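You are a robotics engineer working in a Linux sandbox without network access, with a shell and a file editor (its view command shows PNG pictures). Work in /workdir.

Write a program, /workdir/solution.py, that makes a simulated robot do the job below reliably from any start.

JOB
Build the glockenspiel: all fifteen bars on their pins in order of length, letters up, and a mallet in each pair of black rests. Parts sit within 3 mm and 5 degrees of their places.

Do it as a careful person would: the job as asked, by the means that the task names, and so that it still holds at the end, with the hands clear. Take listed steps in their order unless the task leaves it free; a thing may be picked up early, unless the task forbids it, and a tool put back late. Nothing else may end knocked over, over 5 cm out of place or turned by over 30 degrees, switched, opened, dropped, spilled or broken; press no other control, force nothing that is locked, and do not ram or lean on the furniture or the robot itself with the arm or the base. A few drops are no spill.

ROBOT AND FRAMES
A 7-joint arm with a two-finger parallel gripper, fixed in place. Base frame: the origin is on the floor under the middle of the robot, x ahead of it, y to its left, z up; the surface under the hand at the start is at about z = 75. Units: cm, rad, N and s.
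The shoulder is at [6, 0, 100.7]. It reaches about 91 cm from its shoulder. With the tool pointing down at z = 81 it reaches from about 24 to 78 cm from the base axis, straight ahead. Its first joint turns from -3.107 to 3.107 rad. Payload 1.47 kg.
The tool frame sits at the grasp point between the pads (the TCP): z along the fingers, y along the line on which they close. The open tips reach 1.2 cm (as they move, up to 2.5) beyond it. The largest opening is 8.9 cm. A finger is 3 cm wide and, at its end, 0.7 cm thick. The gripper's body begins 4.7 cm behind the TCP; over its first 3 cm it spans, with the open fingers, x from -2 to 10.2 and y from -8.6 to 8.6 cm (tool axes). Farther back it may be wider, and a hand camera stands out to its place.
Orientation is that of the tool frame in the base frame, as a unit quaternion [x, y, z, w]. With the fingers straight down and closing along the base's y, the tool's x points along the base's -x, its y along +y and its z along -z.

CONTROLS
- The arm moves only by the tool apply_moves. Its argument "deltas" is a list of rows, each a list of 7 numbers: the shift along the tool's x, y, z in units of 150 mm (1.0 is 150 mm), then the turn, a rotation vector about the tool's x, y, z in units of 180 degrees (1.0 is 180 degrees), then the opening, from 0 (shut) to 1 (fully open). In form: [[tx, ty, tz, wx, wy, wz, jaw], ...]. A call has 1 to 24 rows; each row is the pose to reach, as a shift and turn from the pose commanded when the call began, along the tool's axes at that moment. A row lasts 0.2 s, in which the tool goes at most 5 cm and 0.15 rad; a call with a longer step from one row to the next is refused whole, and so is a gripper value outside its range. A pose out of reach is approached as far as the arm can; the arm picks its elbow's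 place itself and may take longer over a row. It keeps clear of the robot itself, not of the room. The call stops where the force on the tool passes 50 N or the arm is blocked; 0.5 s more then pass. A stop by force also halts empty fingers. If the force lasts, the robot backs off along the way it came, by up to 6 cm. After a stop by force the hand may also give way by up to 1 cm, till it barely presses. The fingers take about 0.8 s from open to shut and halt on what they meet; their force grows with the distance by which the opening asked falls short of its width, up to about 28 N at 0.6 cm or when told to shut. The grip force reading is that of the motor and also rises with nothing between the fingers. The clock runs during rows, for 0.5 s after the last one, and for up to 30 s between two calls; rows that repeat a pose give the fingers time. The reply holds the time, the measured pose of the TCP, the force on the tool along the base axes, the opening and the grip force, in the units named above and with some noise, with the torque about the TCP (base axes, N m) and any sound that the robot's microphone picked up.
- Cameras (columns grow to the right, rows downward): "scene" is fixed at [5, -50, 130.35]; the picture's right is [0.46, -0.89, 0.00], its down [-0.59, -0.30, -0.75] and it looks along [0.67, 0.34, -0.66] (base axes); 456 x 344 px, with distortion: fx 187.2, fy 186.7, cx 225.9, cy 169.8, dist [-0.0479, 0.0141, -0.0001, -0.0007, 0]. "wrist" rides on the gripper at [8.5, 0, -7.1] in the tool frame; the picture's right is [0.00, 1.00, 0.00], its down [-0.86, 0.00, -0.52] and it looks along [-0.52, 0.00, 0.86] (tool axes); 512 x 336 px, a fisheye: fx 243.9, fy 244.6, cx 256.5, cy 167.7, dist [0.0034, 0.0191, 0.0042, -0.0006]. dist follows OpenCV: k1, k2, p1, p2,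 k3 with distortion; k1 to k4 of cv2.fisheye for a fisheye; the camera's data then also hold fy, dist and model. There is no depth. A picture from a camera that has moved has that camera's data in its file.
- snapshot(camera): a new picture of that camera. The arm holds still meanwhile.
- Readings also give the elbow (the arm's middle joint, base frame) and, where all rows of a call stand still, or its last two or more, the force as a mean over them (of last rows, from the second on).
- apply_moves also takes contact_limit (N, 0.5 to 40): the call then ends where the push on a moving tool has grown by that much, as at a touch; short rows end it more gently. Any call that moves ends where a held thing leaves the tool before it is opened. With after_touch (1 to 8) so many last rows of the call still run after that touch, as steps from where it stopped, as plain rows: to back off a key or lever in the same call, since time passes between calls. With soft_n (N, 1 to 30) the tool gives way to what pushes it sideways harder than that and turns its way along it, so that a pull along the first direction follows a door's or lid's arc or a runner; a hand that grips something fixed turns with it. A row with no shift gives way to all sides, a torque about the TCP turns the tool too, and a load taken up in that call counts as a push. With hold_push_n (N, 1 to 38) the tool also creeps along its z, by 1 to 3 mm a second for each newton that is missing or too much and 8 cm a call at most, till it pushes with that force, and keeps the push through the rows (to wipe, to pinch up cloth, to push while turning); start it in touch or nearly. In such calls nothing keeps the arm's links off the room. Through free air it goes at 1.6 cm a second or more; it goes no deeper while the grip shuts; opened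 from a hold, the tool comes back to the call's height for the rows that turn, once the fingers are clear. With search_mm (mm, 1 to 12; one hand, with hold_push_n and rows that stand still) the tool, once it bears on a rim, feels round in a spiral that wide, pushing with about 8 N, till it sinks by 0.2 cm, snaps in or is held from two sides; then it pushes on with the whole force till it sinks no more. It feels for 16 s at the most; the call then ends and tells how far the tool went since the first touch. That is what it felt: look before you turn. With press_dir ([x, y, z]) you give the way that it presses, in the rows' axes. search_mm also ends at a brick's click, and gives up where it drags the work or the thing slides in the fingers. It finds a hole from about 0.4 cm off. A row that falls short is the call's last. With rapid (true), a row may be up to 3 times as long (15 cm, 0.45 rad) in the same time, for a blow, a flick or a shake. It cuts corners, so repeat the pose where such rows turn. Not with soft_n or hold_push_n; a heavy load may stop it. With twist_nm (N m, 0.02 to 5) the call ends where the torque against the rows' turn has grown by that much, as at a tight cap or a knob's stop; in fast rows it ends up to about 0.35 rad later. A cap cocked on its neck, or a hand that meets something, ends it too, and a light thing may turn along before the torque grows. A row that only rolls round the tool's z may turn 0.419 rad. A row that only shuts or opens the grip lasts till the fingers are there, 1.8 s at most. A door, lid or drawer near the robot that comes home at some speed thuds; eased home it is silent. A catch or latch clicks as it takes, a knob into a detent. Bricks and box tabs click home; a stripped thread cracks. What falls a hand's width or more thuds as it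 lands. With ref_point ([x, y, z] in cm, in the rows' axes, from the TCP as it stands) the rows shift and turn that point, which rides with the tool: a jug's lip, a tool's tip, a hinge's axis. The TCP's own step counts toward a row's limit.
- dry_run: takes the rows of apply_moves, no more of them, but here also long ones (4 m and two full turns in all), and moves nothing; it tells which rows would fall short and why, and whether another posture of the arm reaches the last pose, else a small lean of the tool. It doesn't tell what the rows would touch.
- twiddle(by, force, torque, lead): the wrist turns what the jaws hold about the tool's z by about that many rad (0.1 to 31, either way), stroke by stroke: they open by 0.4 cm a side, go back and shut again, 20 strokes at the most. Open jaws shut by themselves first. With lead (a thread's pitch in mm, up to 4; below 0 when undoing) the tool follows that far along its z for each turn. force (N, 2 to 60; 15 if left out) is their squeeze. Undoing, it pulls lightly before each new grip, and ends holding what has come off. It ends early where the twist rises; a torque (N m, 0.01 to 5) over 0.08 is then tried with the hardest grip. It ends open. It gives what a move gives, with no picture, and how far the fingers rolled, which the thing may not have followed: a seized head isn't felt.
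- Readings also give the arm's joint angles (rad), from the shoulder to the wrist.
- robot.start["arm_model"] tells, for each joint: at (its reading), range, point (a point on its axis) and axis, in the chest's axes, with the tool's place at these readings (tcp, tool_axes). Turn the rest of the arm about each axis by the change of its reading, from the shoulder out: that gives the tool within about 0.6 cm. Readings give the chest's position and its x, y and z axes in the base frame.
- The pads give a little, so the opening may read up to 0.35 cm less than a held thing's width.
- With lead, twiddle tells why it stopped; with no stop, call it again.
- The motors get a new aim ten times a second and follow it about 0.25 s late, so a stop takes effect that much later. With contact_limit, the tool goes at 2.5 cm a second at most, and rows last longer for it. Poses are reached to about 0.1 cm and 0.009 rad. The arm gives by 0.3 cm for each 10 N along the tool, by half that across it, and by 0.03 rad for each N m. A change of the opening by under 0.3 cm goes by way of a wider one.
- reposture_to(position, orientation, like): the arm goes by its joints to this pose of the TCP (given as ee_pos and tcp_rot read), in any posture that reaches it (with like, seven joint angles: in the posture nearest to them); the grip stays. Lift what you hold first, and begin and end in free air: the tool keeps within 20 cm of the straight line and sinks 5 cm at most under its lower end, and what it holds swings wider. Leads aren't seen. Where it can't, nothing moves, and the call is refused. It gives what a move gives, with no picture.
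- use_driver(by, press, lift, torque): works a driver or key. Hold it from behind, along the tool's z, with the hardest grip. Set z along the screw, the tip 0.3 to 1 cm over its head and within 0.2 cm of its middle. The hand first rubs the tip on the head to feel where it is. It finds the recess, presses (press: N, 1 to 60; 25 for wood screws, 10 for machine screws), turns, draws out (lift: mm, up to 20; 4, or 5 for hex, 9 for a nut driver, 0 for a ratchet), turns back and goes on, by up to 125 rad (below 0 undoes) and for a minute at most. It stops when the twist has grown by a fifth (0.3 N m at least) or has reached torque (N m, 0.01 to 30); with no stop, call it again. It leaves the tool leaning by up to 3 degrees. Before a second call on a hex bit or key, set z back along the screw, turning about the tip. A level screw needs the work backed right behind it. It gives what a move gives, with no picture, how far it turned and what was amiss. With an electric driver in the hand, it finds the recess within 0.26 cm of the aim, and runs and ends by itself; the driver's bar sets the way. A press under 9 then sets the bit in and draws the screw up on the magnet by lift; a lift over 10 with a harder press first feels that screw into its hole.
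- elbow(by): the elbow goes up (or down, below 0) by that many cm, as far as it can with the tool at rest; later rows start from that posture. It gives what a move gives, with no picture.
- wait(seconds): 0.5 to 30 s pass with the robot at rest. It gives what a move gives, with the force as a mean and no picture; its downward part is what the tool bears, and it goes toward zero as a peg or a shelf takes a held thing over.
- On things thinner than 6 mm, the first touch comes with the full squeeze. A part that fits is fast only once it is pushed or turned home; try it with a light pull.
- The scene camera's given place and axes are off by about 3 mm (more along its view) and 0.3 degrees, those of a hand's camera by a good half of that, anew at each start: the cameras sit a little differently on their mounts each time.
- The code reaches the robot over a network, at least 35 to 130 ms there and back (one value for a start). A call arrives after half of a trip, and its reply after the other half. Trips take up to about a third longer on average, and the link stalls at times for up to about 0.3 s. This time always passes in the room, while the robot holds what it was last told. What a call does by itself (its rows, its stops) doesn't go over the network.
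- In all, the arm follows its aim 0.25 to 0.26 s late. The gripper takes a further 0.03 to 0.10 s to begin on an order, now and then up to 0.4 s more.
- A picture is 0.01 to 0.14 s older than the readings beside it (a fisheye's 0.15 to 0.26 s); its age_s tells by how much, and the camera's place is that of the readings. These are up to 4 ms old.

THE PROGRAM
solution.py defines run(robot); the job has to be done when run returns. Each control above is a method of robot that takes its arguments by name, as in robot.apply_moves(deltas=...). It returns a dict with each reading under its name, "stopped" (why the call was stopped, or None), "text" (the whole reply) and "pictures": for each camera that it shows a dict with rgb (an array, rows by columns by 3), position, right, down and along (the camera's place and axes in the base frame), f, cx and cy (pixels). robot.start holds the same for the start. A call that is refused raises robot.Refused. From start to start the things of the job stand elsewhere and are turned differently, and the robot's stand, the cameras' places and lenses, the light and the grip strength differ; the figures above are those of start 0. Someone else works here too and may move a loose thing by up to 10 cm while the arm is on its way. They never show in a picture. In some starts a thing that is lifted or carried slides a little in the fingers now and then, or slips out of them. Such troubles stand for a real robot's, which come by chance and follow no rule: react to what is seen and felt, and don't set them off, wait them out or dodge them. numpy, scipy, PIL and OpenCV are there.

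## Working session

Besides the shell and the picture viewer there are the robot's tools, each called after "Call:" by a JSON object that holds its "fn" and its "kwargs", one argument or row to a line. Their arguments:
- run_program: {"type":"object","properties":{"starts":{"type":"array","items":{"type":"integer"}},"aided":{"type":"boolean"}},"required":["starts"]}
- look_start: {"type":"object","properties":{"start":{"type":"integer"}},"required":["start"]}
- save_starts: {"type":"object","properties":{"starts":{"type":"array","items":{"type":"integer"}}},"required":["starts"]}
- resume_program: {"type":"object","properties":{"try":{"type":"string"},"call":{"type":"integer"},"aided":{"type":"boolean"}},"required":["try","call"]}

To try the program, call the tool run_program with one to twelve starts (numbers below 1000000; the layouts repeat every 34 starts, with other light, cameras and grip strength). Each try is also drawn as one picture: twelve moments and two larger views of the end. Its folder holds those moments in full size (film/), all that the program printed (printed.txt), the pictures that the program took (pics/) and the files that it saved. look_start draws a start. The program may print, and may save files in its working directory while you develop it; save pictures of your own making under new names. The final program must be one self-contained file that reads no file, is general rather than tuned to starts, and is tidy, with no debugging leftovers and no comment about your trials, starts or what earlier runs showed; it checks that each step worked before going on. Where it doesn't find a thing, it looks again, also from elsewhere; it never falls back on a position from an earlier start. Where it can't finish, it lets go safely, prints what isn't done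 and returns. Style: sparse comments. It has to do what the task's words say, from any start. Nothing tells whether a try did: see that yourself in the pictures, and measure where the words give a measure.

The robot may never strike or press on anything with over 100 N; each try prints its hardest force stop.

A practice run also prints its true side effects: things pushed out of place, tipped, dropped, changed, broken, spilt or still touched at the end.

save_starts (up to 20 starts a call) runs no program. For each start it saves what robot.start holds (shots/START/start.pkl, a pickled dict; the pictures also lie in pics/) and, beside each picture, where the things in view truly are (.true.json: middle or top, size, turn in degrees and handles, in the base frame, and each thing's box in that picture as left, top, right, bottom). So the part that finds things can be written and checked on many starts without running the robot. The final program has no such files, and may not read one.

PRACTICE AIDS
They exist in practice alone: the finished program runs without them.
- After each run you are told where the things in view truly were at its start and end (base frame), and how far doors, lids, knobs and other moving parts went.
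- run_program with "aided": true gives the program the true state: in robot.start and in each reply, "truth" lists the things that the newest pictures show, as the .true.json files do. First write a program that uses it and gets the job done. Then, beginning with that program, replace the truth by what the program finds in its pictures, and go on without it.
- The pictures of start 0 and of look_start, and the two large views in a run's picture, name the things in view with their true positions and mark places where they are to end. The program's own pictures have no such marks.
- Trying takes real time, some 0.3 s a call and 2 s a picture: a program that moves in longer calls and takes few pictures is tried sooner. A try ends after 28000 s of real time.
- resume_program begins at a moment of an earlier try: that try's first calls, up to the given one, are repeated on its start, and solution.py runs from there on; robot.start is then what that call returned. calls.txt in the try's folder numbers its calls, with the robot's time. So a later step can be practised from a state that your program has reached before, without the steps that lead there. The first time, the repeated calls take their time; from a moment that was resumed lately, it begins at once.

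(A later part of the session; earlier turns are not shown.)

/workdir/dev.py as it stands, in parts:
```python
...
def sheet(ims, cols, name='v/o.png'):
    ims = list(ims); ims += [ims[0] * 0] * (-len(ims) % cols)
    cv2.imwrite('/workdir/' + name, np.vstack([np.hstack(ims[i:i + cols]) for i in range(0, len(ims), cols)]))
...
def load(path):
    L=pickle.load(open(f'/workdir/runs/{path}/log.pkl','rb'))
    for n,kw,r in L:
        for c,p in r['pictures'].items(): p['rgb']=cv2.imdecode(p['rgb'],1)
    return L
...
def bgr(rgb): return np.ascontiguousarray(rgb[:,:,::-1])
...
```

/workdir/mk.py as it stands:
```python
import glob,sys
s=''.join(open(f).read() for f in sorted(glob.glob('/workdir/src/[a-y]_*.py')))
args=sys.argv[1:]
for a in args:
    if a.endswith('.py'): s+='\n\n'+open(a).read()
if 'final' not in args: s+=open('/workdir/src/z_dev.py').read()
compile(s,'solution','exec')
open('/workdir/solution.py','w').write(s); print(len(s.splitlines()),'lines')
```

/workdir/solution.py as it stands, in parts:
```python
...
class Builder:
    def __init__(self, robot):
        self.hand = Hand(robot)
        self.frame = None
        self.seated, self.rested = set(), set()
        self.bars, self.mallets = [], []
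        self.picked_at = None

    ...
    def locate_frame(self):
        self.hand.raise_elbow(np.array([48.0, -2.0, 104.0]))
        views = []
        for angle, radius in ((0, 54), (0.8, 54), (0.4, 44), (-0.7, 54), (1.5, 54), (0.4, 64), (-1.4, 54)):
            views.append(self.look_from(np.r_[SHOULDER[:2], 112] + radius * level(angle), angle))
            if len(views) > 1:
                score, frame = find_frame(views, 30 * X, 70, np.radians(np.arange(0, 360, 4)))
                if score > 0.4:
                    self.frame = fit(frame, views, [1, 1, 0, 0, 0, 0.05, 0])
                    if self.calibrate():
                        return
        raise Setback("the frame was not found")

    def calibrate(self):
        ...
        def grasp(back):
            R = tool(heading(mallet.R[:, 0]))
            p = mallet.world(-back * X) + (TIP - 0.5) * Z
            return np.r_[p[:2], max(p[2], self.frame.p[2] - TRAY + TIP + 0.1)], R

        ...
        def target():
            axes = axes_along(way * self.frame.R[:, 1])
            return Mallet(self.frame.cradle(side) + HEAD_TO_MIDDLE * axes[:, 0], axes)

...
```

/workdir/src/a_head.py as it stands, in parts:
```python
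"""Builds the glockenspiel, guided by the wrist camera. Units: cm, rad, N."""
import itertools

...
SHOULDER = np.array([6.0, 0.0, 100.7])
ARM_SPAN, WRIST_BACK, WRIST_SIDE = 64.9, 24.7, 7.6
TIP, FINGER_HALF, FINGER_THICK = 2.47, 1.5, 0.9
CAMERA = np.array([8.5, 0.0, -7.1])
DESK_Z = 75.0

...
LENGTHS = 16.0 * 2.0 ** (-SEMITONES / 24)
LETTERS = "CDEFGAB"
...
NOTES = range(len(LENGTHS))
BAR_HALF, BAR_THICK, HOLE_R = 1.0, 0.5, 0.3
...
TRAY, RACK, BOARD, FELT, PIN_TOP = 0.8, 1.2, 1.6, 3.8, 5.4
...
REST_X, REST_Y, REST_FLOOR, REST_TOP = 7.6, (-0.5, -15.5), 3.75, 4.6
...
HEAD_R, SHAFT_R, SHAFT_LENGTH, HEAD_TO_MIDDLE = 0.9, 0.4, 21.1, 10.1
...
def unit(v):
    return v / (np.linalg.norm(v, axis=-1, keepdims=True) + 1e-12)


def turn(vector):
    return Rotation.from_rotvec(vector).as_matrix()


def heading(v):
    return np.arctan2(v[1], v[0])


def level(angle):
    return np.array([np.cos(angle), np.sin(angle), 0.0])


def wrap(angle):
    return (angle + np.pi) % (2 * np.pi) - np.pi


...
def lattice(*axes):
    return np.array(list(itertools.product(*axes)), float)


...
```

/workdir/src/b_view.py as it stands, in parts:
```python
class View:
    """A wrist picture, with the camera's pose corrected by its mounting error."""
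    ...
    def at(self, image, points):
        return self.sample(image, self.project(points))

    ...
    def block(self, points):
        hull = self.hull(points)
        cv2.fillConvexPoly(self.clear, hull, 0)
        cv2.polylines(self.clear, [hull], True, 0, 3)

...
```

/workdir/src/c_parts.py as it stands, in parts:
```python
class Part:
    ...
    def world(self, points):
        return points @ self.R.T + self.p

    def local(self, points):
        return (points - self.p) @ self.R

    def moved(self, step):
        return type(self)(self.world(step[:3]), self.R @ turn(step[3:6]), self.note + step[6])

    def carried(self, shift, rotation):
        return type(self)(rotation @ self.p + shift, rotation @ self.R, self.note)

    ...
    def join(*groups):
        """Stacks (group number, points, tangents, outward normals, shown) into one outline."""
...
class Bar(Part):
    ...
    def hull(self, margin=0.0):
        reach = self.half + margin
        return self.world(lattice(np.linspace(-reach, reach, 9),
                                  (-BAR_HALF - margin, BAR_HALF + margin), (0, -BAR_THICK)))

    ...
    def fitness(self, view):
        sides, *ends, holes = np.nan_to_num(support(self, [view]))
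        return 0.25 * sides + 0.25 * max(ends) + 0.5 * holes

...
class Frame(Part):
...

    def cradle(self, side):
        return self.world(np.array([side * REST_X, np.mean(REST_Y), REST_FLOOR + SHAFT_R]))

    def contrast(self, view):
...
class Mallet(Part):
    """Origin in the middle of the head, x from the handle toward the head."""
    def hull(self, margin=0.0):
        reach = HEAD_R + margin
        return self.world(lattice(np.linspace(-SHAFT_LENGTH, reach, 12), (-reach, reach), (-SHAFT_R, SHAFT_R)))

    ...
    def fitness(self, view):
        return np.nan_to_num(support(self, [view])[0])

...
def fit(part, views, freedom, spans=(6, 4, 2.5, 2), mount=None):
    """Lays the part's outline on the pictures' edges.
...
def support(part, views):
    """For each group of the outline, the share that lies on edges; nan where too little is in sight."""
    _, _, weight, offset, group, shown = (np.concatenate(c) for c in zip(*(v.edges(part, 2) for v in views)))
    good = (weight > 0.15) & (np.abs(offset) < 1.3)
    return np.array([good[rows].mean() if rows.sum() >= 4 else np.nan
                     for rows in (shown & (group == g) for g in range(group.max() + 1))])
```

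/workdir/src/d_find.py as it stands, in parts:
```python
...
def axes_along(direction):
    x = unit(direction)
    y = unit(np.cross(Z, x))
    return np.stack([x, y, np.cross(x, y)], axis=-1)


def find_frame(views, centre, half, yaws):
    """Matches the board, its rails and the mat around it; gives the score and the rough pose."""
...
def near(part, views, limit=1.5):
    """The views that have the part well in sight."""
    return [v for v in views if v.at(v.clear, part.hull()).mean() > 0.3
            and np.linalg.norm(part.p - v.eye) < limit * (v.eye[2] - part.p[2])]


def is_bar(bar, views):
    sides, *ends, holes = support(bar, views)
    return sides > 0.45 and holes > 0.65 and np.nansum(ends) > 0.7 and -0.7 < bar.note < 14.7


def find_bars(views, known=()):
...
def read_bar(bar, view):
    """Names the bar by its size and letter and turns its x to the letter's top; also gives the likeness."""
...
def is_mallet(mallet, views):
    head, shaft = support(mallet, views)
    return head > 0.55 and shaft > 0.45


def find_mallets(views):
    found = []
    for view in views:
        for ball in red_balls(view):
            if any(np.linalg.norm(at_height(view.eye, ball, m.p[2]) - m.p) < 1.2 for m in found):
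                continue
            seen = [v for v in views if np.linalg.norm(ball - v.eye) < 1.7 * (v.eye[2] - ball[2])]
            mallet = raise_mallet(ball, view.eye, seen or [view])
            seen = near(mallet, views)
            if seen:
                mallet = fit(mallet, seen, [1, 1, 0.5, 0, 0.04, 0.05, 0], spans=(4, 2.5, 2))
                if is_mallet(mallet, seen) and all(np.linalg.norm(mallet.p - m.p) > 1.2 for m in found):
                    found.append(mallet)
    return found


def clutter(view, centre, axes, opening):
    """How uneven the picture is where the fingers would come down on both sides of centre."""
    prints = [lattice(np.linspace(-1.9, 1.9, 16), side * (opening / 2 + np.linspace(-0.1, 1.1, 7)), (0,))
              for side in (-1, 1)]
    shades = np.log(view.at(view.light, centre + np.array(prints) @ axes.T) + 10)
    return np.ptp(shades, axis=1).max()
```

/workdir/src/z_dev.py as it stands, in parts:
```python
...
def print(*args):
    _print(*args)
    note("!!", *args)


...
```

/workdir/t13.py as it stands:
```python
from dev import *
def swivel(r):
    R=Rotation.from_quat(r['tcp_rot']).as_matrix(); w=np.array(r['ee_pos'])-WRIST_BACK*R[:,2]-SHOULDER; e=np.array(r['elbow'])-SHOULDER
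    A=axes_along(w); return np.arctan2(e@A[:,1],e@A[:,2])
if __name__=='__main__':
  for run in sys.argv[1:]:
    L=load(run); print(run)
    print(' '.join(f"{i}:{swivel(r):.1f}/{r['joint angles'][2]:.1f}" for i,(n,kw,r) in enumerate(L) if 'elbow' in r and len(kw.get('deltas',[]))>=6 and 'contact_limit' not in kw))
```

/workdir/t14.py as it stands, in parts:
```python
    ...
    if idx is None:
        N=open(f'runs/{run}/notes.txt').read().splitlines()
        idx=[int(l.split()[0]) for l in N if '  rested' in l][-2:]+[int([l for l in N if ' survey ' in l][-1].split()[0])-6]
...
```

```bash
cd /workdir; cp -r src src_v1; cat > src/e_hand.py <<'E'


def tool(yaw, lean=(0.0, 0.0)):
    """Tool axes with the camera's side toward yaw and the fingers leaning from straight down by lean."""
    return turn([lean[1], -lean[0], 0]) @ turn(yaw * Z) @ np.diag([1.0, -1, -1])


def azimuth(p):
    return heading(p - SHOULDER)


def radius(p):
    return np.linalg.norm((p - SHOULDER)[:2])


def coordinates(p, R):
    lean = unit(R[:2, 2]) * np.arccos(np.clip(-R[2, 2], -1, 1))
    yaw = heading(turn([-lean[1], lean[0], 0]) @ R[:, 0])
    return np.r_[p, azimuth(p) + wrap(yaw - azimuth(p)), lean]


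def spare_reach(p, R):
    arm = p - WRIST_BACK * R[:, 2] - SHOULDER
    along = arm @ R[:, 2]
    return ARM_SPAN - np.hypot(along, np.linalg.norm(arm - along * R[:, 2]) - WRIST_SIDE)


def lowest_tip(p, R):
    return p[2] + TIP * R[2, 2] - FINGER_HALF * abs(R[2, 0])


class Setback(Exception):
    """A step has failed, and the scene must be looked at afresh."""


class Hand:
    """Moves the tool in the base frame and keeps track of the commanded pose."""

    def __init__(self, robot):
        self.robot, self.reply = robot, robot.start
        self.aim = coordinates(self.p, self.R)
        self.astray = True
        self.jaw = 1.0
        self.mount = np.zeros(6)

    @property
    def p(self):
        return np.array(self.reply["ee_pos"], float)

    @property
    def R(self):
        return Rotation.from_quat(self.reply["tcp_rot"]).as_matrix()

    @property
    def opening(self):
        return self.reply["opening"]

    @property
    def pose(self):
        return self.aim[:3], tool(self.aim[3], self.aim[4:])

    def call(self, control, **arguments):
        try:
            self.reply = getattr(self.robot, control)(**arguments)
        except self.robot.Refused as refusal:
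            raise Setback(refusal)

    def send(self, path, options):
        axes = self.pose[1]
        turns = Rotation.from_matrix([axes.T @ tool(q[3], q[4:]) for q in path]).as_rotvec()
        rows = np.c_[(path[:, :3] - self.aim[:3]) @ axes / 15, turns / np.pi, np.full(len(path), self.jaw)]
        self.call("apply_moves", deltas=rows.tolist(), **options)
        knots = np.vstack([self.aim, path])
        line = np.vstack([np.linspace(a, b, 100) for a, b in zip(knots, knots[1:])])
        gap = line - coordinates(self.p, self.R)
        gap = np.linalg.norm(np.c_[gap[:, :3], 10 * wrap(gap[:, 3:])], axis=1)
        k = gap.argmin() if self.reply["stopped"] else -1
        short = "out of reach" in self.reply["text"] or gap[k] > 1.2
        self.aim = coordinates(self.p, self.R) if short else line[k]
        self.astray |= short
        if short or gap[k] > 0.6: note("  gap", gap[k], short, self.reply["stopped"], self.reply["joint angles"])
        return not (short or self.reply["stopped"])

    def follow(self, poses, opening=None, step=4.0, settle=0, **options):
        """Passes through the poses (position, axes), as far as they are in reach; False if it was stopped."""
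        if opening is not None:
            self.jaw = min((opening + 0.15) / 9.4, 1.0) if opening else 0.0
        path = [self.aim]
        for p, R in poses:
            goal = coordinates(p, R)
            change = goal - path[-1]
            count = np.ceil(max(1, np.linalg.norm(change[:3]) / step, np.linalg.norm(change[3:]) / 0.135))
            path += list(np.linspace(path[-1], goal, int(count) + 1)[1:])
        path = np.array(path[1:] + [path[-1]] * settle)
        for q in path:
            q[:3] -= 1.1 * max(0.2 - spare_reach(q[:3], tool(q[3], q[4:])), 0) * level(azimuth(q[:3]))
        return all(self.send(path[first:first + 22], options) for first in range(0, len(path), 22))

    def unwind(self):
        """Sets all joints afresh, high over the desk, with the elbow on top."""
        self.rise(max(SHOULDER[2] - self.aim[2], 0))
        angle = np.clip(azimuth(self.p), -0.4, 0.9)
        p, R = SHOULDER + 42 * level(angle) + 2 * Z, tool(angle)
        self.follow([(p, R)])
        if self.p[2] < HIGH:
            raise Setback("the arm is stuck")
        self.call("reposture_to", position=p.tolist(), orientation=Rotation.from_matrix(R).as_quat().tolist(),
                  like=[angle, 0, 0, 1.9, 0, 1.4, 0])
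        self.astray = bool(self.reply["stopped"])
        self.aim = coordinates(self.p, self.R) if self.astray else coordinates(p, R)
        note("  unwound", self.p - p, self.reply["joint angles"])

    def mind_elbow(self):
        """Keeps the elbow up, clear of the room and far from the joints' ends."""
        arm = axes_along(self.p - WRIST_BACK * self.R[:, 2] - SHOULDER)
        _, aside, up = (self.reply["elbow"] - SHOULDER) @ arm
        if self.astray or abs(self.reply["joint angles"][2]) > 1.7:
            self.unwind()
        elif abs(aside) > max(0.3 * up, 4):
            self.call("elbow", by=20)
            note("  elbow", np.arctan2(aside, up), self.p - self.aim[:3], self.reply["joint angles"], self.reply["t"])

    def travel(self, p, R, height, opening=None, settle=2):
        """Goes up to at least that height, across, and down to the pose."""
        if self.aim[2] > height - 0.1:
            self.mind_elbow()
        here, axes = self.pose
        legs = [(np.r_[here[:2], height], axes)] if here[2] < height - 0.1 else []
        legs += [(np.r_[p[:2], height], R)] if p[2] < height - 0.1 else []
        if not self.follow(legs + [(p, R)], opening, settle=settle):
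            raise Setback(self.reply["stopped"] or "the arm fell short")

    def lower(self, p, R, force):
        """Goes down to the pose, the last bit slowly; False if it touched something first."""
        top = min(1.35, self.aim[2] - p[2])
        return self.follow([(p + h * Z, R) for h in np.linspace(top, 0, 10)], contact_limit=force)

    def rise(self, by):
        p, R = self.pose
        return self.follow([(p + by * Z, R)])

    def grip(self, opening):
        self.follow([self.pose], opening)

    def relative(self, part):
        return part.carried(-self.R.T @ self.p, self.R.T)

    def look(self):
        picture = self.robot.snapshot(camera="wrist")["pictures"]["wrist"]
        return View(picture, self.p, self.R, self.opening, self.mount)
E
python - <<'E'
import re
def sub(f,a,b):
    s=open(f).read(); assert s.count(a)==1,(f,a,s.count(a)); open(f,'w').write(s.replace(a,b))
sub('src/a_head.py','DESK_Z = 75.0','DESK_Z, HIGH = 75.0, 93.0')
sub('src/c_parts.py','''    def cradle(self, side):
        return self.world(np.array([side * REST_X, np.mean(REST_Y), REST_FLOOR + SHAFT_R]))
''','''    def cradle(self, side, way):
        head = np.array([side * REST_X, np.mean(REST_Y) + way * HEAD_TO_MIDDLE, REST_FLOOR + SHAFT_R])
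        return Mallet(self.world(head), self.R @ turn(way * np.pi / 2 * Z))
''')
sub('src/d_find.py','return head > 0.55 and shaft > 0.45','return head > 0.55 and shaft > 0.25')
sub('src/d_find.py','[1, 1, 0.5, 0, 0.04, 0.05, 0], spans=(4, 2.5, 2))','[1, 1, 0.5, 0, 0.04, 0.05, 0], spans=(5, 3.5, 2.5, 2))')
s=open('src/d_find.py').read(); s=s[:s.index('def clutter')]+'''def clutter(view, centre, axes):
    """How uneven the ground is where the fingers would come down on both sides of centre."""
    prints = [lattice(np.linspace(-1.8, 1.8, 19), side * np.linspace(1.0, 2.3, 8), (0,)) for side in (-1, 1)]
    return view.at(view.mat, centre + np.array(prints) @ axes.T).std(axis=1).sum()
'''; open('src/d_find.py','w').write(s)
E
cat > src/f_job.py <<'E'


def note(*args):
    pass


def tool_for(held, target):
    """The tool's pose that brings the held part (in the tool's frame) to the target's pose."""
    R = target.R @ held.R.T
    return target.p - R @ held.p, R


def straightened(part):
    """Takes a part that is level to within the error of measurement as exactly level."""
    return type(part)(part.p, turn(heading(part.R[:, 0]) * Z), part.note) if part.R[2, 2] > 0.998 else part


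def bar_grasp(bar, way=1, offset=0.0):
    """The pose for gripping a bar, pitched as little as the reach allows."""
    outward = np.sign(bar.R[:, 0] @ level(azimuth(bar.p)))
    for pitch in np.arange(0, 0.21, 0.04):
        R = bar.R @ turn(-outward * pitch * Y) @ np.diag([way, -way, -1.0])
        depth = BAR_THICK + 0.3 - FINGER_HALF * np.sin(pitch)
        p = bar.world(offset * X - depth * Z) - TIP * R[:, 2]
        if spare_reach(p, R) > 1.0:
            break
    return p, R


def mallet_grasp(mallet, back=7.0, aside=0.0):
    """The pose for gripping the shaft that far behind the head."""
    p = mallet.world(np.array([-back, aside, 0])) + (TIP - 0.5) * Z
    return np.r_[p[:2], max(p[2], DESK_Z + TIP + 0.1)], tool(heading(mallet.R[:, 0]))


def hook_pose(edge, away):
    """The pose in which the fingers, leaning outward, reach just over and behind an edge."""
    for lean in np.arange(0.5, 1.15, 0.02):
        R = tool(heading(away), lean * away[:2])
        p = edge + 0.5 * (np.tan(lean) * away - Z) - TIP * R[:, 2] + FINGER_HALF * R[:, 0]
        if spare_reach(p, R) > 1.0:
            return p, R
    raise Setback("a part is out of reach")


class Builder:
    def __init__(self, robot):
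        self.hand = Hand(robot)
        self.frame = None
        self.seated, self.rested = set(), {}
        self.bars, self.mallets = [], []
        self.picked_at = None
        self.failures = []

    @property
    def cruise(self):
        return self.frame.p[2] + PIN_TOP + 4.3

    @property
    def outward(self):
        return self.frame.R[:, 0] * np.sign(self.frame.R[:, 0] @ (self.frame.p - SHOULDER))

    def height_for(self, p):
        """The travel height: low over the tray, high where other things may stand."""
        x, y, _ = self.frame.local(p)
        return self.cruise if abs(x) < 18 and abs(y) < 45 else HIGH

    def look_from(self, eye, yaw):
        R = tool(yaw, 0.3 * level(yaw)[:2])
        p = eye - R @ CAMERA
        p += max(32 - radius(p), 0) * level(azimuth(p))
        self.hand.travel(p, R, HIGH, opening=9)
        return self.hand.look()

    def locate_frame(self):
        views = []
        for angle, distance in ((0, 54), (0.8, 54), (0.4, 44), (-0.7, 54), (1.5, 54), (0.4, 64), (-1.4, 54)):
            views.append(self.look_from(np.r_[SHOULDER[:2], 112] + distance * level(angle), angle))
            if len(views) > 1:
                score, frame = find_frame(views, 30 * X, 70, np.radians(np.arange(0, 360, 4)))
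                if score > 0.4:
                    self.frame = fit(frame, views, [1, 1, 0, 0, 0, 0.05, 0])
                    if self.calibrate():
                        return
        raise Setback("the frame was not found")

    def calibrate(self):
        """Fits the frame and the camera's mounting error to close views from all sides."""
        yaw, aside, views = heading(self.outward), np.cross(Z, self.outward), []
        for place, spin, tilt in ((9, 0, 0.3), (6, 1.5, 0), (-9, 0, -0.3), (-6, -1.5, 0), (0, -1.3, 0.4)):
            R = tool(yaw + spin, tilt * level(yaw + spin)[:2])
            self.hand.travel(self.frame.p + place * aside + 11.5 * Z, R, self.cruise)
            views.append(self.hand.look())
        self.frame = fit(self.frame, views, [1, 1, 0.3, 0, 0, 0.1, 0], (12, 8, 6, 4, 2.5, 2), self.hand.mount)
        note("frame", self.frame.p, self.hand.mount, support(self.frame, views))
        return support(self.frame, views)[0] > 0.7

    def survey(self, sweep):
        """Looks over the whole tray and sorts the parts into placed and loose ones."""
        out, aside = self.outward, np.cross(Z, self.outward)
        places = np.array([(5, -38), (5, -19), (18, -13), (5, 0), (18, 13), (5, 19), (5, 38)], float)
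        places += [(0, 0), (-7, 6), (9, -6), (0, 10)][sweep % 4]
        eyes = [self.frame.p + x * out + y * aside + 33 * Z for x, y in places]
        eyes = eyes if (self.hand.p - self.frame.p) @ aside < 0 else eyes[::-1]
        self.hand.rise(max(HIGH - self.hand.aim[2], 0))
        views = [self.look_from(eye, heading(out)) for eye in eyes]
        self.follow_frame(views)
        self.seated = {n for n in NOTES if self.is_seated(n, views)}
        self.rested = {side: way for side, way in self.rested.items() if self.is_rested(side, way, views, 0.4)}
        heads = [self.frame.cradle(*rest).p for rest in self.rested.items()]
        self.bars = self.in_turn(find_bars(views, [self.frame.seat(n) for n in self.seated]))
        self.mallets = self.in_turn(m for m in find_mallets(views) if all(np.linalg.norm(m.p - p) > 1.2 for p in heads))
        note("survey", self.frame.p, support(self.frame, views), sorted(self.seated), self.rested,
             np.array([b.note for b in self.bars]), [(m.p, self.frame.local(m.p)) for m in self.mallets])

    def in_turn(self, parts):
        """The parts around the tray: those that gave trouble last, else the nearest to the frame first."""
        def rank(part):
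            failed = sum(np.linalg.norm(part.p - p) < 2 for p in self.failures)
            return failed, np.linalg.norm(part.p - self.frame.p)

        return sorted((part for part in parts if (np.abs(self.frame.local(part.p)) < (36, 58, 8)).all()), key=rank)

    def follow_frame(self, views):
        """Keeps up with the frame in case it has been moved."""
        freedom = [0.5, 0.5, 0, 0, 0, 0.03, 0]
        yaws = heading(self.frame.R[:, 0]) + np.radians(np.arange(-40, 41, 2))
        rough = find_frame(views, self.frame.p, 12, yaws)[1]
        rough.p[2] = self.frame.p[2]
        frames = [fit(frame, views, freedom, (4, 2.5, 2)) for frame in (self.frame, rough)]
        self.frame = max(frames, key=lambda frame: np.nansum(support(frame, views)))

    def is_seated(self, number, views):
        seat = self.frame.seat(number)
        views = near(seat, views, 1.45)
        if not views:
            return False
        bar = fit(seat, views, [0.1, 0.1, 0.2, 0.01, 0.02, 0.02, 0], (3, 2))
        sides, *ends, holes = support(bar, views)
        if sides > 0.2: note("  seat", number, seat.local(bar.p), support(bar, views))
        return sides > 0.6 and holes > 0.45 and np.nansum(ends) > 0.6 and np.abs(bar.hull() - seat.hull()).max() < 0.3

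    def is_rested(self, side, way, views, tolerance):
        place = self.frame.cradle(side, way)
        views = near(place, views)
        if not views:
            return False
        mallet = fit(place, views, [0.5, 0.1, 0.1, 0, 0, 0, 0])
        off = np.abs(place.local(mallet.p))
        note("  rested", place.local(mallet.p), support(mallet, views))
        return support(mallet, views)[0] > 0.55 and off[0] < tolerance and off.max() < tolerance + 0.1

    def between_prongs(self, side, view):
        """Whether the view shows the pale shaft between the black prongs of both rests."""
        rests = lattice((side * REST_X,), REST_Y, (REST_TOP - 0.1,))
        left, middle, right = (view.at(view.light, self.frame.world(rests[:, None] + np.linspace(*span, 7)[:, None] * X))
                               for span in ((-0.9, -0.4), (-0.15, 0.15), (0.4, 0.9)))
        note("  prongs", left.min(axis=1), middle.min(axis=1), right.min(axis=1))
        return (middle.min(axis=1) > 1.7 * np.maximum(left.min(axis=1), right.min(axis=1))).all()

    def inspect(self, bar, p, R):
        """Measures a bar from close by; it has to be about where it was last seen."""
        self.hand.travel(p, R, self.height_for(bar.p), opening=4.4)
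        view = self.hand.look()
        seen = fit(bar, [view], [1, 1, 0.05, 0.01, 0.01, 0.1, 1], (14, 8, 4, 2.5, 2))
        note("  inspect", seen.p, bar.local(seen.p), seen.note, support(seen, [view]))
        if not is_bar(seen, [view]):
            raise Setback("a bar is not where it was")
        return straightened(seen), view

    def study(self, mallet):
        """Measures a loose mallet from two places, which gives its height and slope too."""
        p, R = mallet_grasp(mallet, 6.0)
        aside = mallet.R[:, 1] * np.sign((mallet.R[:, 1] @ level(azimuth(p))) * (40 - radius(p)))
        views = []
        for shift, height in ((6, self.height_for(p)), (0, self.cruise)):
            self.hand.travel(p + shift * aside + 8 * Z, R, height, opening=4.4)
            views.append(self.hand.look())
        for seen in find_mallets(views):
            note("mallet", seen.p, seen.R[:, 0], mallet.local(seen.p), support(seen, views), self.hand.reply["t"])
            if np.linalg.norm(seen.p - mallet.p) < 2 and seen.R[:, 0] @ mallet.R[:, 0] > 0.95:
                return seen, views[1]
        raise Setback("a mallet is not where it was")

    def draw_in(self, part, grasp, middle, half):
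        """Slides a part that is too far to grip crosswise toward the robot; middle is on its top."""
        away = level(heading(part.R[:, 1] * np.sign(part.R[:, 1] @ (part.p - SHOULDER))))
        for distance in np.arange(0.5, 20, 0.5):
            goal = part.carried(-distance * away, np.eye(3))
            if spare_reach(*grasp(goal)) > 1.0 and spare_reach(*grasp(goal.carried(away, np.eye(3)))) > 1.0:
                break
        else:
            raise Setback("a part cannot be drawn into reach")
        edge = middle + half * away
        p, R = hook_pose(edge + 0.7 * away, away)
        self.hand.travel(p + 2 * Z, R, p[2] + 2, opening=1.6, settle=0)
        stroke = [hook_pose(edge - d * away, away) for d in np.linspace(0, distance, 6)]
        drawn = self.hand.lower(p, R, 5) and self.hand.follow(stroke, step=1, contact_limit=12)
        note("  drawn", drawn, distance, self.hand.aim, self.hand.p, self.hand.reply["stopped"])
        p, R = self.hand.pose
        self.hand.follow([(p + 0.5 * away, R), (p + 0.5 * away + 4 * Z, R)])
        if not drawn:
            raise Setback("a part could not be drawn in")
        return goal

    def pick(self, part, grasps, opening, width, slack):
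        """Grips the part at the first pose that the fingers get to; gives the part in the tool's frame."""
        for p, R in grasps:
            self.hand.travel(p + 2.5 * Z, R, p[2] + 2.5, opening, settle=0)
            if self.hand.lower(p, R, 4):
                break
            note("  touched", self.hand.p - p, self.hand.reply["force"])
            if self.hand.p[2] - p[2] < slack:
                self.hand.rise(self.hand.p[2] + 0.08 - self.hand.aim[2])
                break
        else:
            raise Setback("something is in the fingers' way")
        self.hand.grip(0)
        self.picked_at = self.hand.pose
        note("  gripped", self.hand.opening, self.hand.p - p)
        if abs(self.hand.opening - width + 0.1) > 0.35:
            raise Setback("the grip missed")
        held = self.hand.relative(part)
        forward = unit(held.R[:, 0] * [1, 0, 1])
        up = np.cross(forward, Y) * np.sign(np.cross(forward, Y) @ held.R[:, 2])
        return type(part)(held.p * [1, 0, 1], np.array([forward, np.cross(up, forward), up]).T, part.note)

    def in_hand(self, held, view, freedom):
        """Measures the held part, which may have slid or tilted between the fingers."""
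        if held.p[0] > HEAD_IN_SIGHT:
            return held.carried(self.hand.p, self.hand.R)
        pinch, best = (TIP - 0.5) * Z, (0, None)
        for shift, pitch in lattice((0, -0.6, 0.6, -1.2, 1.2, -2, 2), (0, -0.12, 0.12, -0.25, 0.25)):
            guess = held.carried(-pinch, np.eye(3)).carried(pinch + shift * X, turn(pitch * Y))
            part = fit(guess.carried(self.hand.p, self.hand.R), [view], freedom, (10, 6, 4, 2.5, 2))
            best = max(best, (part.fitness(view), part), key=lambda entry: entry[0])
            if best[0] > 0.85:
                break
        note("  in hand", best[0], held.p, best[1] and self.hand.relative(best[1]).p, best[1] and support(best[1], [view]), shift, pitch)
        if best[0] < 0.6:
            raise Setback("the held part is not as expected")
        return best[1]

    def align(self, held, target, freedom):
        """Hovers over target(), measures part and frame in one picture, and gives the pose to go down to."""
        for _ in range(3):
            p, R = tool_for(held, target())
            self.hand.travel(p + 3.3 * Z, R, self.height_for(self.hand.p))
            view = self.hand.look()
            part = self.in_hand(held, view, freedom)
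            view.block(part.hull())
            frame = fit(self.frame, [view], [0.2, 0.2, 0, 0, 0, 0.005, 0], (8, 4, 2.5, 2))
            note("  frame", self.frame.local(frame.p), support(frame, [view]))
            if not support(frame, [view])[0] > 0.55:
                raise Setback("the frame is not where it was")
            self.frame, held = frame, self.hand.relative(part)
            goal, axes = tool_for(held, target())
            note("  correction", goal - p, Rotation.from_matrix(axes @ R.T).as_rotvec(), self.hand.p - self.hand.aim[:3])
            if np.linalg.norm(goal - p) < 0.8 and np.abs(axes - R).max() < 0.06:
                break
        return held, goal, axes

    def let_go(self, opening):
        self.hand.grip(opening)
        self.picked_at = None
        p, R = self.hand.pose
        self.hand.travel(np.r_[p[:2], self.cruise], R, self.cruise)
        return self.hand.look()

    def fetch_bar(self, bar):
        bar = straightened(bar)
        if spare_reach(*bar_grasp(bar)) < 1.0:
            away = level(azimuth(bar.p))
            bar, _ = self.inspect(bar, bar.p - 6 * away + 7 * Z, tool(heading(away), 0.6 * away[:2]))
            bar = self.draw_in(bar, bar_grasp, bar.p, BAR_HALF)
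        p, R = bar_grasp(bar, np.sign(bar.R[:, 0] @ (bar.p - SHOULDER)))
        bar, view = self.inspect(bar, p + 5.5 * Z, R)
        bar, likeness = read_bar(bar, view)
        bar = straightened(fit(bar, [view], [0.3, 0.3, 0.1, 0.01, 0.02, 0.03, 0], (3, 2)))
        note("bar", bar.note, likeness, bar.p, heading(bar.R[:, 0]), self.hand.reply["t"])
        if likeness < 0.5 or bar.note in self.seated:
            raise Setback("a bar's letter cannot be read")
        places = (bar, self.frame.seat(bar.note))
        way = min((1, -1), key=lambda w: max(abs(wrap(heading(w * b.R[:, 0]) - azimuth(b.p))) for b in places))
        grasps = [bar_grasp(bar, way, share * (bar.half - 1)) for share in (0, 0.4, -0.4, 0.8, -0.8)]
        return self.pick(bar, [grasp for grasp in grasps if spare_reach(*grasp) > 0.3], 3.2, 2 * BAR_HALF, 0.55)

    def seat_bar(self, held):
        number = held.note
        floor = self.frame.p[2] + FELT + 0.15 + BAR_THICK * bool(self.seated & {number - 1, number + 1})
        for _ in range(3):
            held, p, R = self.align(held, lambda: self.frame.seat(number), [0.5, 0.05, 0.15, 0.01, 0.05, 0.02, 0])
            self.hand.lower(p + max(0.05, floor - lowest_tip(p, R)) * Z, R, 7)
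            note("  lowered", self.hand.p - p, self.hand.reply["stopped"], self.hand.reply["force"])
            if self.hand.p[2] - p[2] < PIN_TOP - FELT - 0.4:
                break
        else:
            raise Setback("a bar does not go on its pins")
        if not self.is_seated(number, [self.let_go(2.6)]):
            raise Setback("a bar is not down on its pins")
        self.seated.add(number)

    def fetch_mallet(self, mallet):
        mallet, view = self.study(mallet)
        if spare_reach(*mallet_grasp(mallet)) < 1.0:
            mallet, view = self.study(self.draw_in(mallet, mallet_grasp, mallet.world(SHAFT_R * Z - 7 * X), SHAFT_R))

        def cost(choice):
            back, aside = choice
            blind = back > HEAD_IN_SIGHT
            spot = mallet.world(np.array([-back, aside, 0]))
            return clutter(view, spot, mallet.R) + 0.01 * abs(back - 7) + 0.1 * abs(aside) + 0.15 * blind

        choices = sorted(lattice((5, 6, 7, 8.2, 10.5, 13), (0, -0.3, 0.3)), key=cost)[:6]
        note("  choices", [(c, round(cost(c), 2)) for c in choices[:4]])
        return self.pick(mallet, [mallet_grasp(mallet, *choice) for choice in choices], 1.6, 2 * SHAFT_R, 0.3)

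    def rest_mallet(self, held):
        way = 1 if self.hand.R @ held.R[:, 0] @ self.frame.R[:, 1] > 0 else -1
        side = min({-1, 1} - set(self.rested), key=lambda s: radius(self.frame.cradle(s, way).p))
        for _ in range(3):
            held, p, R = self.align(held, lambda: self.frame.cradle(side, way), [0.7, 0.1, 0.15, 0, 0.02, 0, 0])
            self.hand.lower(p, R, 3)
            note("  lowered", self.hand.p - p, self.hand.reply["stopped"], self.hand.reply["force"])
            if self.hand.p[2] - p[2] < REST_TOP - REST_FLOOR - 0.15:
                break
        else:
            raise Setback("a mallet does not go into its rests")
        self.hand.grip(1.6)
        self.picked_at = None
        p, R = mallet_grasp(self.frame.cradle(side, way))
        self.hand.travel(p + 4 * Z, R, p[2] + 4, settle=0)
        self.hand.follow([self.hand.pose], 4.4, settle=2)
        view = self.hand.look()
        if not (self.is_rested(side, way, [view], 0.22) and self.between_prongs(side, view)):
            raise Setback("a mallet does not lie right")
        self.rested[side] = way

    def empty_hand(self):
        """Puts what is still held back where it came from, and takes the hand up."""
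        with contextlib.suppress(Setback):
            if self.picked_at and self.hand.opening > 0.3:
                p, R = self.picked_at
                self.hand.rise(max(self.cruise - self.hand.aim[2], 0))
                self.hand.travel(p + 4 * Z, R, self.height_for(p), settle=0)
                self.hand.lower(p, R, 3)
        with contextlib.suppress(Setback):
            self.hand.grip(self.hand.opening + 0.9)
            self.picked_at = None
            self.hand.rise(max(HIGH - self.hand.aim[2], 0))

    def missing(self):
        bars = [f"the {LENGTHS[n]:.1f} cm bar {LETTERS[n % 7]}" for n in NOTES if n not in self.seated]
        return bars + ["a mallet"] * (2 - len(self.rested))

    def place_loose_parts(self, desperate):
        for bar in self.bars:
            if len(self.seated) < len(NOTES):
                self.failures.append(bar.p)
                self.seat_bar(self.fetch_bar(bar))
                self.failures.pop()
        for mallet in self.mallets:
            if len(self.rested) < 2 and (len(self.seated) == len(NOTES) or desperate):
                self.failures.append(mallet.p)
                self.rest_mallet(self.fetch_mallet(mallet))
                self.failures.pop()

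    def build(self):
        idle, fewest = 0, len(self.missing())
        while idle < 7:
            try:
                if self.frame is None:
                    self.locate_frame()
                self.survey(idle)
                if not self.missing():
                    return
                self.place_loose_parts(idle > 3)
            except Setback as setback:
                print("Setback:", setback)
                self.empty_hand()
            idle = 0 if len(self.missing()) < fewest else idle + 1
            fewest = min(fewest, len(self.missing()))


def run(robot):
    builder = Builder(robot)
    builder.build()
    missing = builder.missing()
    print("Not in place: " + ", ".join(missing) if missing else "The glockenspiel is built.")
E
python - <<'E'
def sub(f,a,b):
    s=open(f).read(); assert s.count(a)==1,(f,a,s.count(a)); open(f,'w').write(s.replace(a,b))
sub('/workdir/src/a_head.py','import itertools','import contextlib\nimport itertools')
sub('/workdir/src/a_head.py','CAMERA = np.array([8.5, 0.0, -7.1])','CAMERA, HEAD_IN_SIGHT = np.array([8.5, 0.0, -7.1]), 9.0')
sub('/workdir/src/f_job.py','''                        return
        raise Setback("the frame was not found")''','''                        return
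        self.frame = None
        raise Setback("the frame was not found")''')
E
python mk.py
```

```text
1121 lines
```

```bash
cd /workdir; cat > ed.py <<'E'
def sub(f,a,b):
    f='/workdir/src/'+f; s=open(f).read(); assert s.count(a)==1,(f,a,s.count(a)); open(f,'w').write(s.replace(a,b))
E
python - <<'E'
from ed import sub
sub('e_hand.py','self.follow([(p, R)])\n        if self.p[2] < HIGH','self.follow([(p, self.pose[1])])\n        if self.p[2] < HIGH')
sub('f_job.py','''        for distance in np.arange(0.5, 20, 0.5):
            goal = part.carried(-distance * away, np.eye(3))
            if spare_reach(*grasp(goal)) > 1.0 and spare_reach(*grasp(goal.carried(away, np.eye(3)))) > 1.0:
                break
''','''        for distance in np.arange(1, 20, 0.5):
            if spare_reach(*grasp(part.carried((1 - distance) * away))) > 1.0:
                break
''')
sub('f_job.py','''drawn in")
        return goal''','''drawn in")
        return part.carried(-distance * away)''')
sub('c_parts.py','def carried(self, shift, rotation):','def carried(self, shift, rotation=np.eye(3)):')
sub('f_job.py','held.carried(-pinch, np.eye(3))','held.carried(-pinch)')
E
cat > rep.py <<'E'
import sys,re,glob
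from dev import *
from t13 import swivel
ims=[]
for d in sorted(glob.glob(f'/workdir/runs/{sys.argv[1]}_start*'),key=lambda d:int(d.split('start')[-1])):
    N=open(d+'/notes.txt').read().splitlines(); s=int(d.split('start')[-1])
    sv=[l for l in N if ' survey ' in l]
    L=pickle.load(open(d+'/log.pkl','rb')); M=[r for n,k,r in L[4:] if 'elbow' in r]
    rested=[re.search(r'\[(.*?)\]',l).group(1).split()[0] for l,m in zip(N,N[1:]) if '  rested' in l and 'prongs' in m]
    c=lambda w: sum(w in l for l in N)
    print(s,f'L{s%34} t={M[-1]["t"]:.0f} surv',len(sv),'drawn',c('drawn True'),'touch',c('touched'),'stops',sum('lowered' in l and 'None' not in l for l in N),'axial',*rested,'elb',c('  elbow'),'unw',c('unwound'),'gap',c('  gap'),f'swiv {max(abs(swivel(r)) for r in M):.1f}')
    for l in N:
        if '!!' in l and 'is built' not in l: print('    ',l[:150])
    if len(sys.argv)>2 and sv:
        i=int(sv[-1].split()[0]); P=[r['pictures']['wrist']['rgb'] for n,k,r in L[:i+1] if n=='snapshot']
        im=bgr(cv2.imdecode(P[-4],1))[10:230,60:452].copy(); cv2.putText(im,str(s),(5,20),0,.7,(255,255,255),2); ims.append(im)
if ims: sheet(ims,4)
E
python mk.py
```

```text
1120 lines
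```

Call:
{"fn": "run_program", "kwargs": {
  "starts": [36,38,41,51]
}}

```text
start 36: the program ran to its end; ended at 521 s after 330 calls; force stops 0; side effects: none; picture: runs/012_start36/film.png
truly, at the start (base frame, cm): glockenspiel frame middle [35.8, 33.0, 78.5], turned -90.0 degrees; chime bar middle [34.1, 8.0, 77.2], turned -93.0 degrees; chime bar middle [34.1, 68.2, 77.2], turned -88.0 degrees; chime bar middle [34.1, -7.3, 77.2], turned -90.0 degrees; chime bar middle [34.1, 58.0, 77.2], turned -92.0 degrees; chime bar middle [34.1, 2.9, 77.2], turned -87.0 degrees; chime bar middle [34.1, 73.3, 77.2], turned -89.0 degrees; chime bar middle [34.1, -2.2, 77.2], turned -91.0 degrees; chime bar middle [34.1, 63.1, 77.2], turned -93.0 degrees; chime bar middle [48.6, -2.2, 77.2], turned -88.0 degrees; chime bar middle [48.6, 73.3, 77.2], turned -90.0 degrees; chime bar middle [48.6, 2.9, 77.2], turned -92.0 degrees; chime bar middle [48.6, 58.0, 77.2], turned -87.0 degrees; chime bar middle [48.6, -7.3, 77.2], turned -89.0 degrees; chime bar middle [48.6, 68.2, 77.2], turned -91.0 degrees; chime bar middle [48.6, 8.0, 77.2], turned -93.0 degrees
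truly, at the end (base frame, cm): glockenspiel frame middle [35.8, 33.0, 78.5], turned -90.0 degrees; chime bar middle [36.3, 50.1, 79.8], turned -90.0 degrees; chime bar middle [36.3, 47.7, 79.8], turned -90.0 degrees; chime bar middle [36.2, 45.2, 79.8], turned -90.0 degrees; chime bar middle [36.2, 42.8, 79.8], turned -90.0 degrees; chime bar middle [36.3, 40.4, 79.8], turned -91.0 degrees; chime bar middle [36.3, 37.9, 79.8], turned -90.0 degrees; chime bar middle [36.3, 35.3, 79.8], turned -90.0 degrees; chime bar middle [36.2, 33.0, 79.8], turned -90.0 degrees; chime bar middle [36.2, 30.5, 79.8], turned -90.0 degrees; chime bar middle [36.2, 28.1, 79.8], turned -91.0 degrees; chime bar middle [36.3, 25.6, 79.8], turned -90.0 degrees; chime bar middle [36.2, 23.2, 79.8], turned -90.0 degrees; chime bar middle [36.2, 20.7, 79.8], turned -90.0 degrees; chime bar middle [36.2, 18.3, 79.8], turned -90.0 degrees; chime bar middle [36.2, 15.8, 79.8], turned -90.0 degrees
Setback: stopped in row 7: the held thing left the tool; the commanded pose is now the measured one
Setback: a bar does not go on its pins
The glockenspiel is built.

start 38: the program ran to its end; ended at 376 s after 255 calls; force stops 0; side effects: none; picture: runs/012_start38/film.png
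truly, at the start (base frame, cm): glockenspiel frame middle [35.8, 18.0, 78.5], turned -90.0 degrees; chime bar middle [34.1, -7.0, 77.2], turned -93.0 degrees; chime bar middle [34.1, 53.2, 77.2], turned -88.0 degrees; chime bar middle [34.1, -22.3, 77.2], turned -90.0 degrees; chime bar middle [34.1, 43.0, 77.2], turned -92.0 degrees; chime bar middle [34.1, -12.1, 77.2], turned -87.0 degrees; chime bar middle [34.1, 58.3, 77.2], turned -89.0 degrees; chime bar middle [34.1, -17.2, 77.2], turned -91.0 degrees; chime bar middle [34.1, 48.1, 77.2], turned -93.0 degrees; chime bar middle [48.6, -17.2, 77.2], turned -88.0 degrees; chime bar middle [48.6, 58.3, 77.2], turned -90.0 degrees; chime bar middle [48.6, -12.1, 77.2], turned -92.0 degrees; chime bar middle [48.6, 43.0, 77.2], turned -87.0 degrees; chime bar middle [48.6, -22.3, 77.2], turned -89.0 degrees; chime bar middle [48.6, 53.2, 77.2], turned -91.0 degrees; chime bar middle [48.6, -7.0, 77.2], turned -93.0 degrees
truly, at the end (base frame, cm): glockenspiel frame middle [35.8, 18.0, 78.5], turned -90.0 degrees; chime bar middle [36.3, 35.1, 79.8], turned -90.0 degrees; chime bar middle [36.3, 32.7, 79.8], turned -90.0 degrees; chime bar middle [36.3, 30.3, 79.8], turned -90.0 degrees; chime bar middle [36.3, 27.8, 79.8], turned -90.0 degrees; chime bar middle [36.3, 25.3, 79.8], turned -90.0 degrees; chime bar middle [36.3, 22.9, 79.8], turned -90.0 degrees; chime bar middle [36.4, 20.4, 79.8], turned -90.0 degrees; chime bar middle [36.3, 18.1, 79.8], turned -90.0 degrees; chime bar middle [36.3, 15.5, 79.8], turned -90.0 degrees; chime bar middle [36.4, 13.1, 79.8], turned -91.0 degrees; chime bar middle [36.4, 10.6, 79.8], turned -90.0 degrees; chime bar middle [36.4, 8.2, 79.8], turned -90.0 degrees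; chime bar middle [36.4, 5.7, 79.8], turned -90.0 degrees; chime bar middle [36.3, 3.4, 79.8], turned -90.0 degrees; chime bar middle [36.4, 0.9, 79.8], turned -90.0 degrees
The glockenspiel is built.

start 41: the program ran to its end; ended at 469 s after 313 calls; force stops 0; side effects: none; picture: runs/012_start41/film.png
truly, at the start (base frame, cm): glockenspiel frame middle [35.8, 28.0, 78.5], turned -90.0 degrees; chime bar middle [34.1, 3.0, 77.2], turned -93.0 degrees; chime bar middle [34.1, 63.2, 77.2], turned -88.0 degrees; chime bar middle [34.1, -12.3, 77.2], turned -90.0 degrees; chime bar middle [34.1, 53.0, 77.2], turned -92.0 degrees; chime bar middle [34.1, -2.1, 77.2], turned -87.0 degrees; chime bar middle [34.1, 68.3, 77.2], turned -89.0 degrees; chime bar middle [34.1, -7.2, 77.2], turned -91.0 degrees; chime bar middle [34.1, 58.1, 77.2], turned -93.0 degrees; chime bar middle [48.6, -7.2, 77.2], turned -88.0 degrees; chime bar middle [48.6, 68.3, 77.2], turned -90.0 degrees; chime bar middle [48.6, -2.1, 77.2], turned -92.0 degrees; chime bar middle [48.6, 53.0, 77.2], turned -87.0 degrees; chime bar middle [48.6, -12.3, 77.2], turned -89.0 degrees; chime bar middle [48.6, 63.2, 77.2], turned -91.0 degrees; chime bar middle [48.6, 3.0, 77.2], turned -93.0 degrees
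truly, at the end (base frame, cm): glockenspiel frame middle [35.8, 28.0, 78.5], turned -90.0 degrees; chime bar middle [36.4, 45.1, 79.8], turned -90.0 degrees; chime bar middle [36.3, 42.6, 79.8], turned -90.0 degrees; chime bar middle [36.3, 40.3, 79.8], turned -90.0 degrees; chime bar middle [36.3, 37.7, 79.8], turned -90.0 degrees; chime bar middle [36.2, 35.4, 79.8], turned -90.0 degrees; chime bar middle [36.2, 33.0, 79.8], turned -90.0 degrees; chime bar middle [36.3, 30.4, 79.8], turned -91.0 degrees; chime bar middle [36.4, 28.0, 79.8], turned -90.0 degrees; chime bar middle [36.4, 25.6, 79.8], turned -91.0 degrees; chime bar middle [36.3, 23.1, 79.8], turned -89.0 degrees; chime bar middle [36.3, 20.6, 79.8], turned -90.0 degrees; chime bar middle [36.3, 18.3, 79.8], turned -90.0 degrees; chime bar middle [36.3, 15.7, 79.8], turned -91.0 degrees; chime bar middle [36.2, 13.3, 79.8], turned -90.0 degrees; chime bar middle [36.2, 10.8, 79.8], turned -90.0 degrees
Setback: stopped in row 7: the held thing left the tool; the commanded pose is now the measured one
Setback: a bar is not where it was
The glockenspiel is built.

start 51: the program ran to its end; ended at 436 s after 266 calls; force stops 0; side effects: none; picture: runs/012_start51/film.png
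truly, at the start (base frame, cm): glockenspiel frame middle [35.8, 33.0, 78.5], turned -90.0 degrees; chime bar middle [34.1, 8.0, 77.2], turned -93.0 degrees; chime bar middle [34.1, 68.2, 77.2], turned -88.0 degrees; chime bar middle [34.1, -7.3, 77.2], turned -90.0 degrees; chime bar middle [34.1, 58.0, 77.2], turned -92.0 degrees; chime bar middle [34.1, 2.9, 77.2], turned -87.0 degrees; chime bar middle [34.1, 73.3, 77.2], turned -89.0 degrees; chime bar middle [34.1, -2.2, 77.2], turned -91.0 degrees; chime bar middle [34.1, 63.1, 77.2], turned -93.0 degrees; chime bar middle [48.6, -2.2, 77.2], turned -88.0 degrees; chime bar middle [48.6, 73.3, 77.2], turned -90.0 degrees; chime bar middle [48.6, 2.9, 77.2], turned -92.0 degrees; chime bar middle [48.6, 58.0, 77.2], turned -87.0 degrees; chime bar middle [48.6, -7.3, 77.2], turned -89.0 degrees; chime bar middle [48.6, 68.2, 77.2], turned -91.0 degrees; chime bar middle [48.6, 8.0, 77.2], turned -93.0 degrees
truly, at the end (base frame, cm): glockenspiel frame middle [35.8, 33.0, 78.5], turned -90.0 degrees; chime bar middle [36.3, 50.1, 79.8], turned -90.0 degrees; chime bar middle [36.3, 47.7, 79.8], turned -91.0 degrees; chime bar middle [36.3, 45.3, 79.8], turned -90.0 degrees; chime bar middle [36.3, 42.8, 79.8], turned -90.0 degrees; chime bar middle [36.3, 40.3, 79.8], turned -90.0 degrees; chime bar middle [36.3, 37.8, 79.8], turned -90.0 degrees; chime bar middle [36.3, 35.4, 79.8], turned -91.0 degrees; chime bar middle [36.3, 33.0, 79.8], turned -91.0 degrees; chime bar middle [36.4, 30.5, 79.8], turned -89.0 degrees; chime bar middle [36.3, 28.2, 79.8], turned -90.0 degrees; chime bar middle [36.3, 25.6, 79.8], turned -90.0 degrees; chime bar middle [36.4, 23.2, 79.8], turned -90.0 degrees; chime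 bar middle [36.3, 20.8, 79.8], turned -90.0 degrees; chime bar middle [36.3, 18.3, 79.8], turned -89.0 degrees; chime bar middle [36.4, 15.8, 79.8], turned -90.0 degrees
The glockenspiel is built.
```

```bash
cd /workdir; python rep.py 012 x; for s in 36 41; do echo == $s; grep -B9 -A7 '!! Setback' runs/012_start$s/notes.txt | grep -v " seat \|elbow\| frame " | cut -c1-170; done
```

```text
36 L2 t=521 surv 4 drawn 4 touch 0 stops 1 axial -0.08 0.04 elb 8 unw 1 gap 1 swiv 1.4
       39 !! Setback: stopped in row 7: the held thing left the tool; the commanded pose is now the measured one
      185 !! Setback: a bar does not go on its pins
38 L4 t=376 surv 2 drawn 0 touch 1 stops 3 axial -0.09 0.06 elb 8 unw 1 gap 0 swiv 0.6
41 L7 t=469 surv 4 drawn 3 touch 0 stops 2 axial -0.02 0.19 elb 12 unw 1 gap 1 swiv 0.9
      131 !! Setback: stopped in row 7: the held thing left the tool; the commanded pose is now the measured one
      181 !! Setback: a bar is not where it was
51 L17 t=436 surv 2 drawn 4 touch 0 stops 0 axial -0.02 0.02 elb 2 unw 1 gap 0 swiv 1.4
== 36
   3   unwound [ 0.02 -0.04  0.  ] [0.236, -0.199, -0.01, 2.08, -0.002, 1.257, 0.003]
  33 survey [36.28 32.93 75.82] [0.94 1.  ] [] {} [ 0.04  3.03 11.16 13.94  4.05  7.05  9.99  6.02  1.06 13.1   7.99  5.05  2.06  9.05 12.01] [(array([49.29, 42.99, 77.41
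  35   inspect [34.05  7.95 77.55] [-0.02 -0.01  0.  ] 0.01 [1. 1. 1. 1.]
  35 bar 0.00 0.95 [34.05  7.95 77.54] -0.05 51.50
  38   gripped 2.02 [-0.04 -0.08 -0.  ]
  39 !! Setback: stopped in row 7: the held thing left the tool; the commanded pose is now the measured one
  52   gap 0.69 False None [0.545, 0.478, 0.677, 1.485, -0.611, 1.21, 1.36]
  58 survey [36.28 32.94 75.82] [0.91 1.  ] [] {} [ 3.05 13.91 10.97  4.05  7.05 10.02  6.14  1.03  8.   12.84  2.1   5.07  9.22 12.03  0.07] [(array([49.31, 43.02, 77.42
  60   inspect [34.07 57.93 77.54] [-0.02  0.02  0.01] 3.03 [1. 1. 1. 1.]
  60 bar 3.00 0.94 [34.06 57.93 77.54] -0.04 83.80
--
 179   lowered [-0.11 -0.03  1.33] None [3.5, 0.4, 1.3]
 181   in hand 0.93 [0.05 0.07 1.55] [0.01 0.06 1.53] [0.73 1.   1.   1.  ] 0.00 0.00
 181   correction [-0.04  0.01 -0.02] [-0. -0. -0.] [-0.3  -0.11  0.01]
 182   lowered [-0.12 -0.05  1.27] None [1.7, 1.2, 0.1]
 184   in hand 0.94 [0.01 0.06 1.53] [0.04 0.06 1.55] [0.75 1.   1.   1.  ] 0.00 0.00
 184   correction [-0.02 -0.02  0.02] [-0.  0.  0.] [ 0.03 -0.08 -0.05]
 185   lowered [-0.24 -0.09  1.58] stopped in row 10: the force on the tool changed by as much as was asked; the commanded pose now lies on the row's line, as far along a
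 185 !! Setback: a bar does not go on its pins
== 41
 119   gripped 2.00 [-0.01 -0.06  0.05]
 121   in hand 0.97 [ 0.01 -0.    1.72] [-0.01  0.04  1.91] [0.96 1.   1.   0.96] 0.00 0.00
 121   correction [-0.1   0.04  0.19] [ 0.   -0.    0.01] [-0.04  0.    0.14]
 122   lowered [0.04 0.06 0.7 ] None [-0.2, 0.4, -0.3]
 127   inspect [34.14 -7.19 77.47] [-0.05  0.02  0.  ] 6.09 [1.   1.   1.   0.96]
 127 bar 6.00 0.95 [34.13 -7.19 77.46] -0.02 189.60
 130   gripped 2.00 [-0.02 -0.08  0.14]
 131 !! Setback: stopped in row 7: the held thing left the tool; the commanded pose is now the measured one
--
 170   inspect [48.61 -7.19 77.46] [ 0.04 -0.01  0.  ] 8.02 [1. 1. 1. 1.]
 170 bar 8.00 0.97 [48.6  -7.19 77.46] 0.03 250.50
 173   gripped 2.01 [-0.11 -0.06 -0.27]
 175   in hand 0.98 [ 0.12 -0.    1.4 ] [0.1  0.   1.45] [0.94 1.   1.   1.  ] 0.00 0.00
 175   correction [-0.05 -0.03  0.05] [-0.   -0.01  0.01] [-0.09  0.05 -0.35]
 176   lowered [0.03 0.03 1.13] None [0.0, -1.9, 3.8]
 181   inspect [34.14 68.07 79.51] [-0.58 -0.06 -0.  ] 7.44 [0.5  1.   1.   0.62]
 181 !! Setback: a bar is not where it was
```

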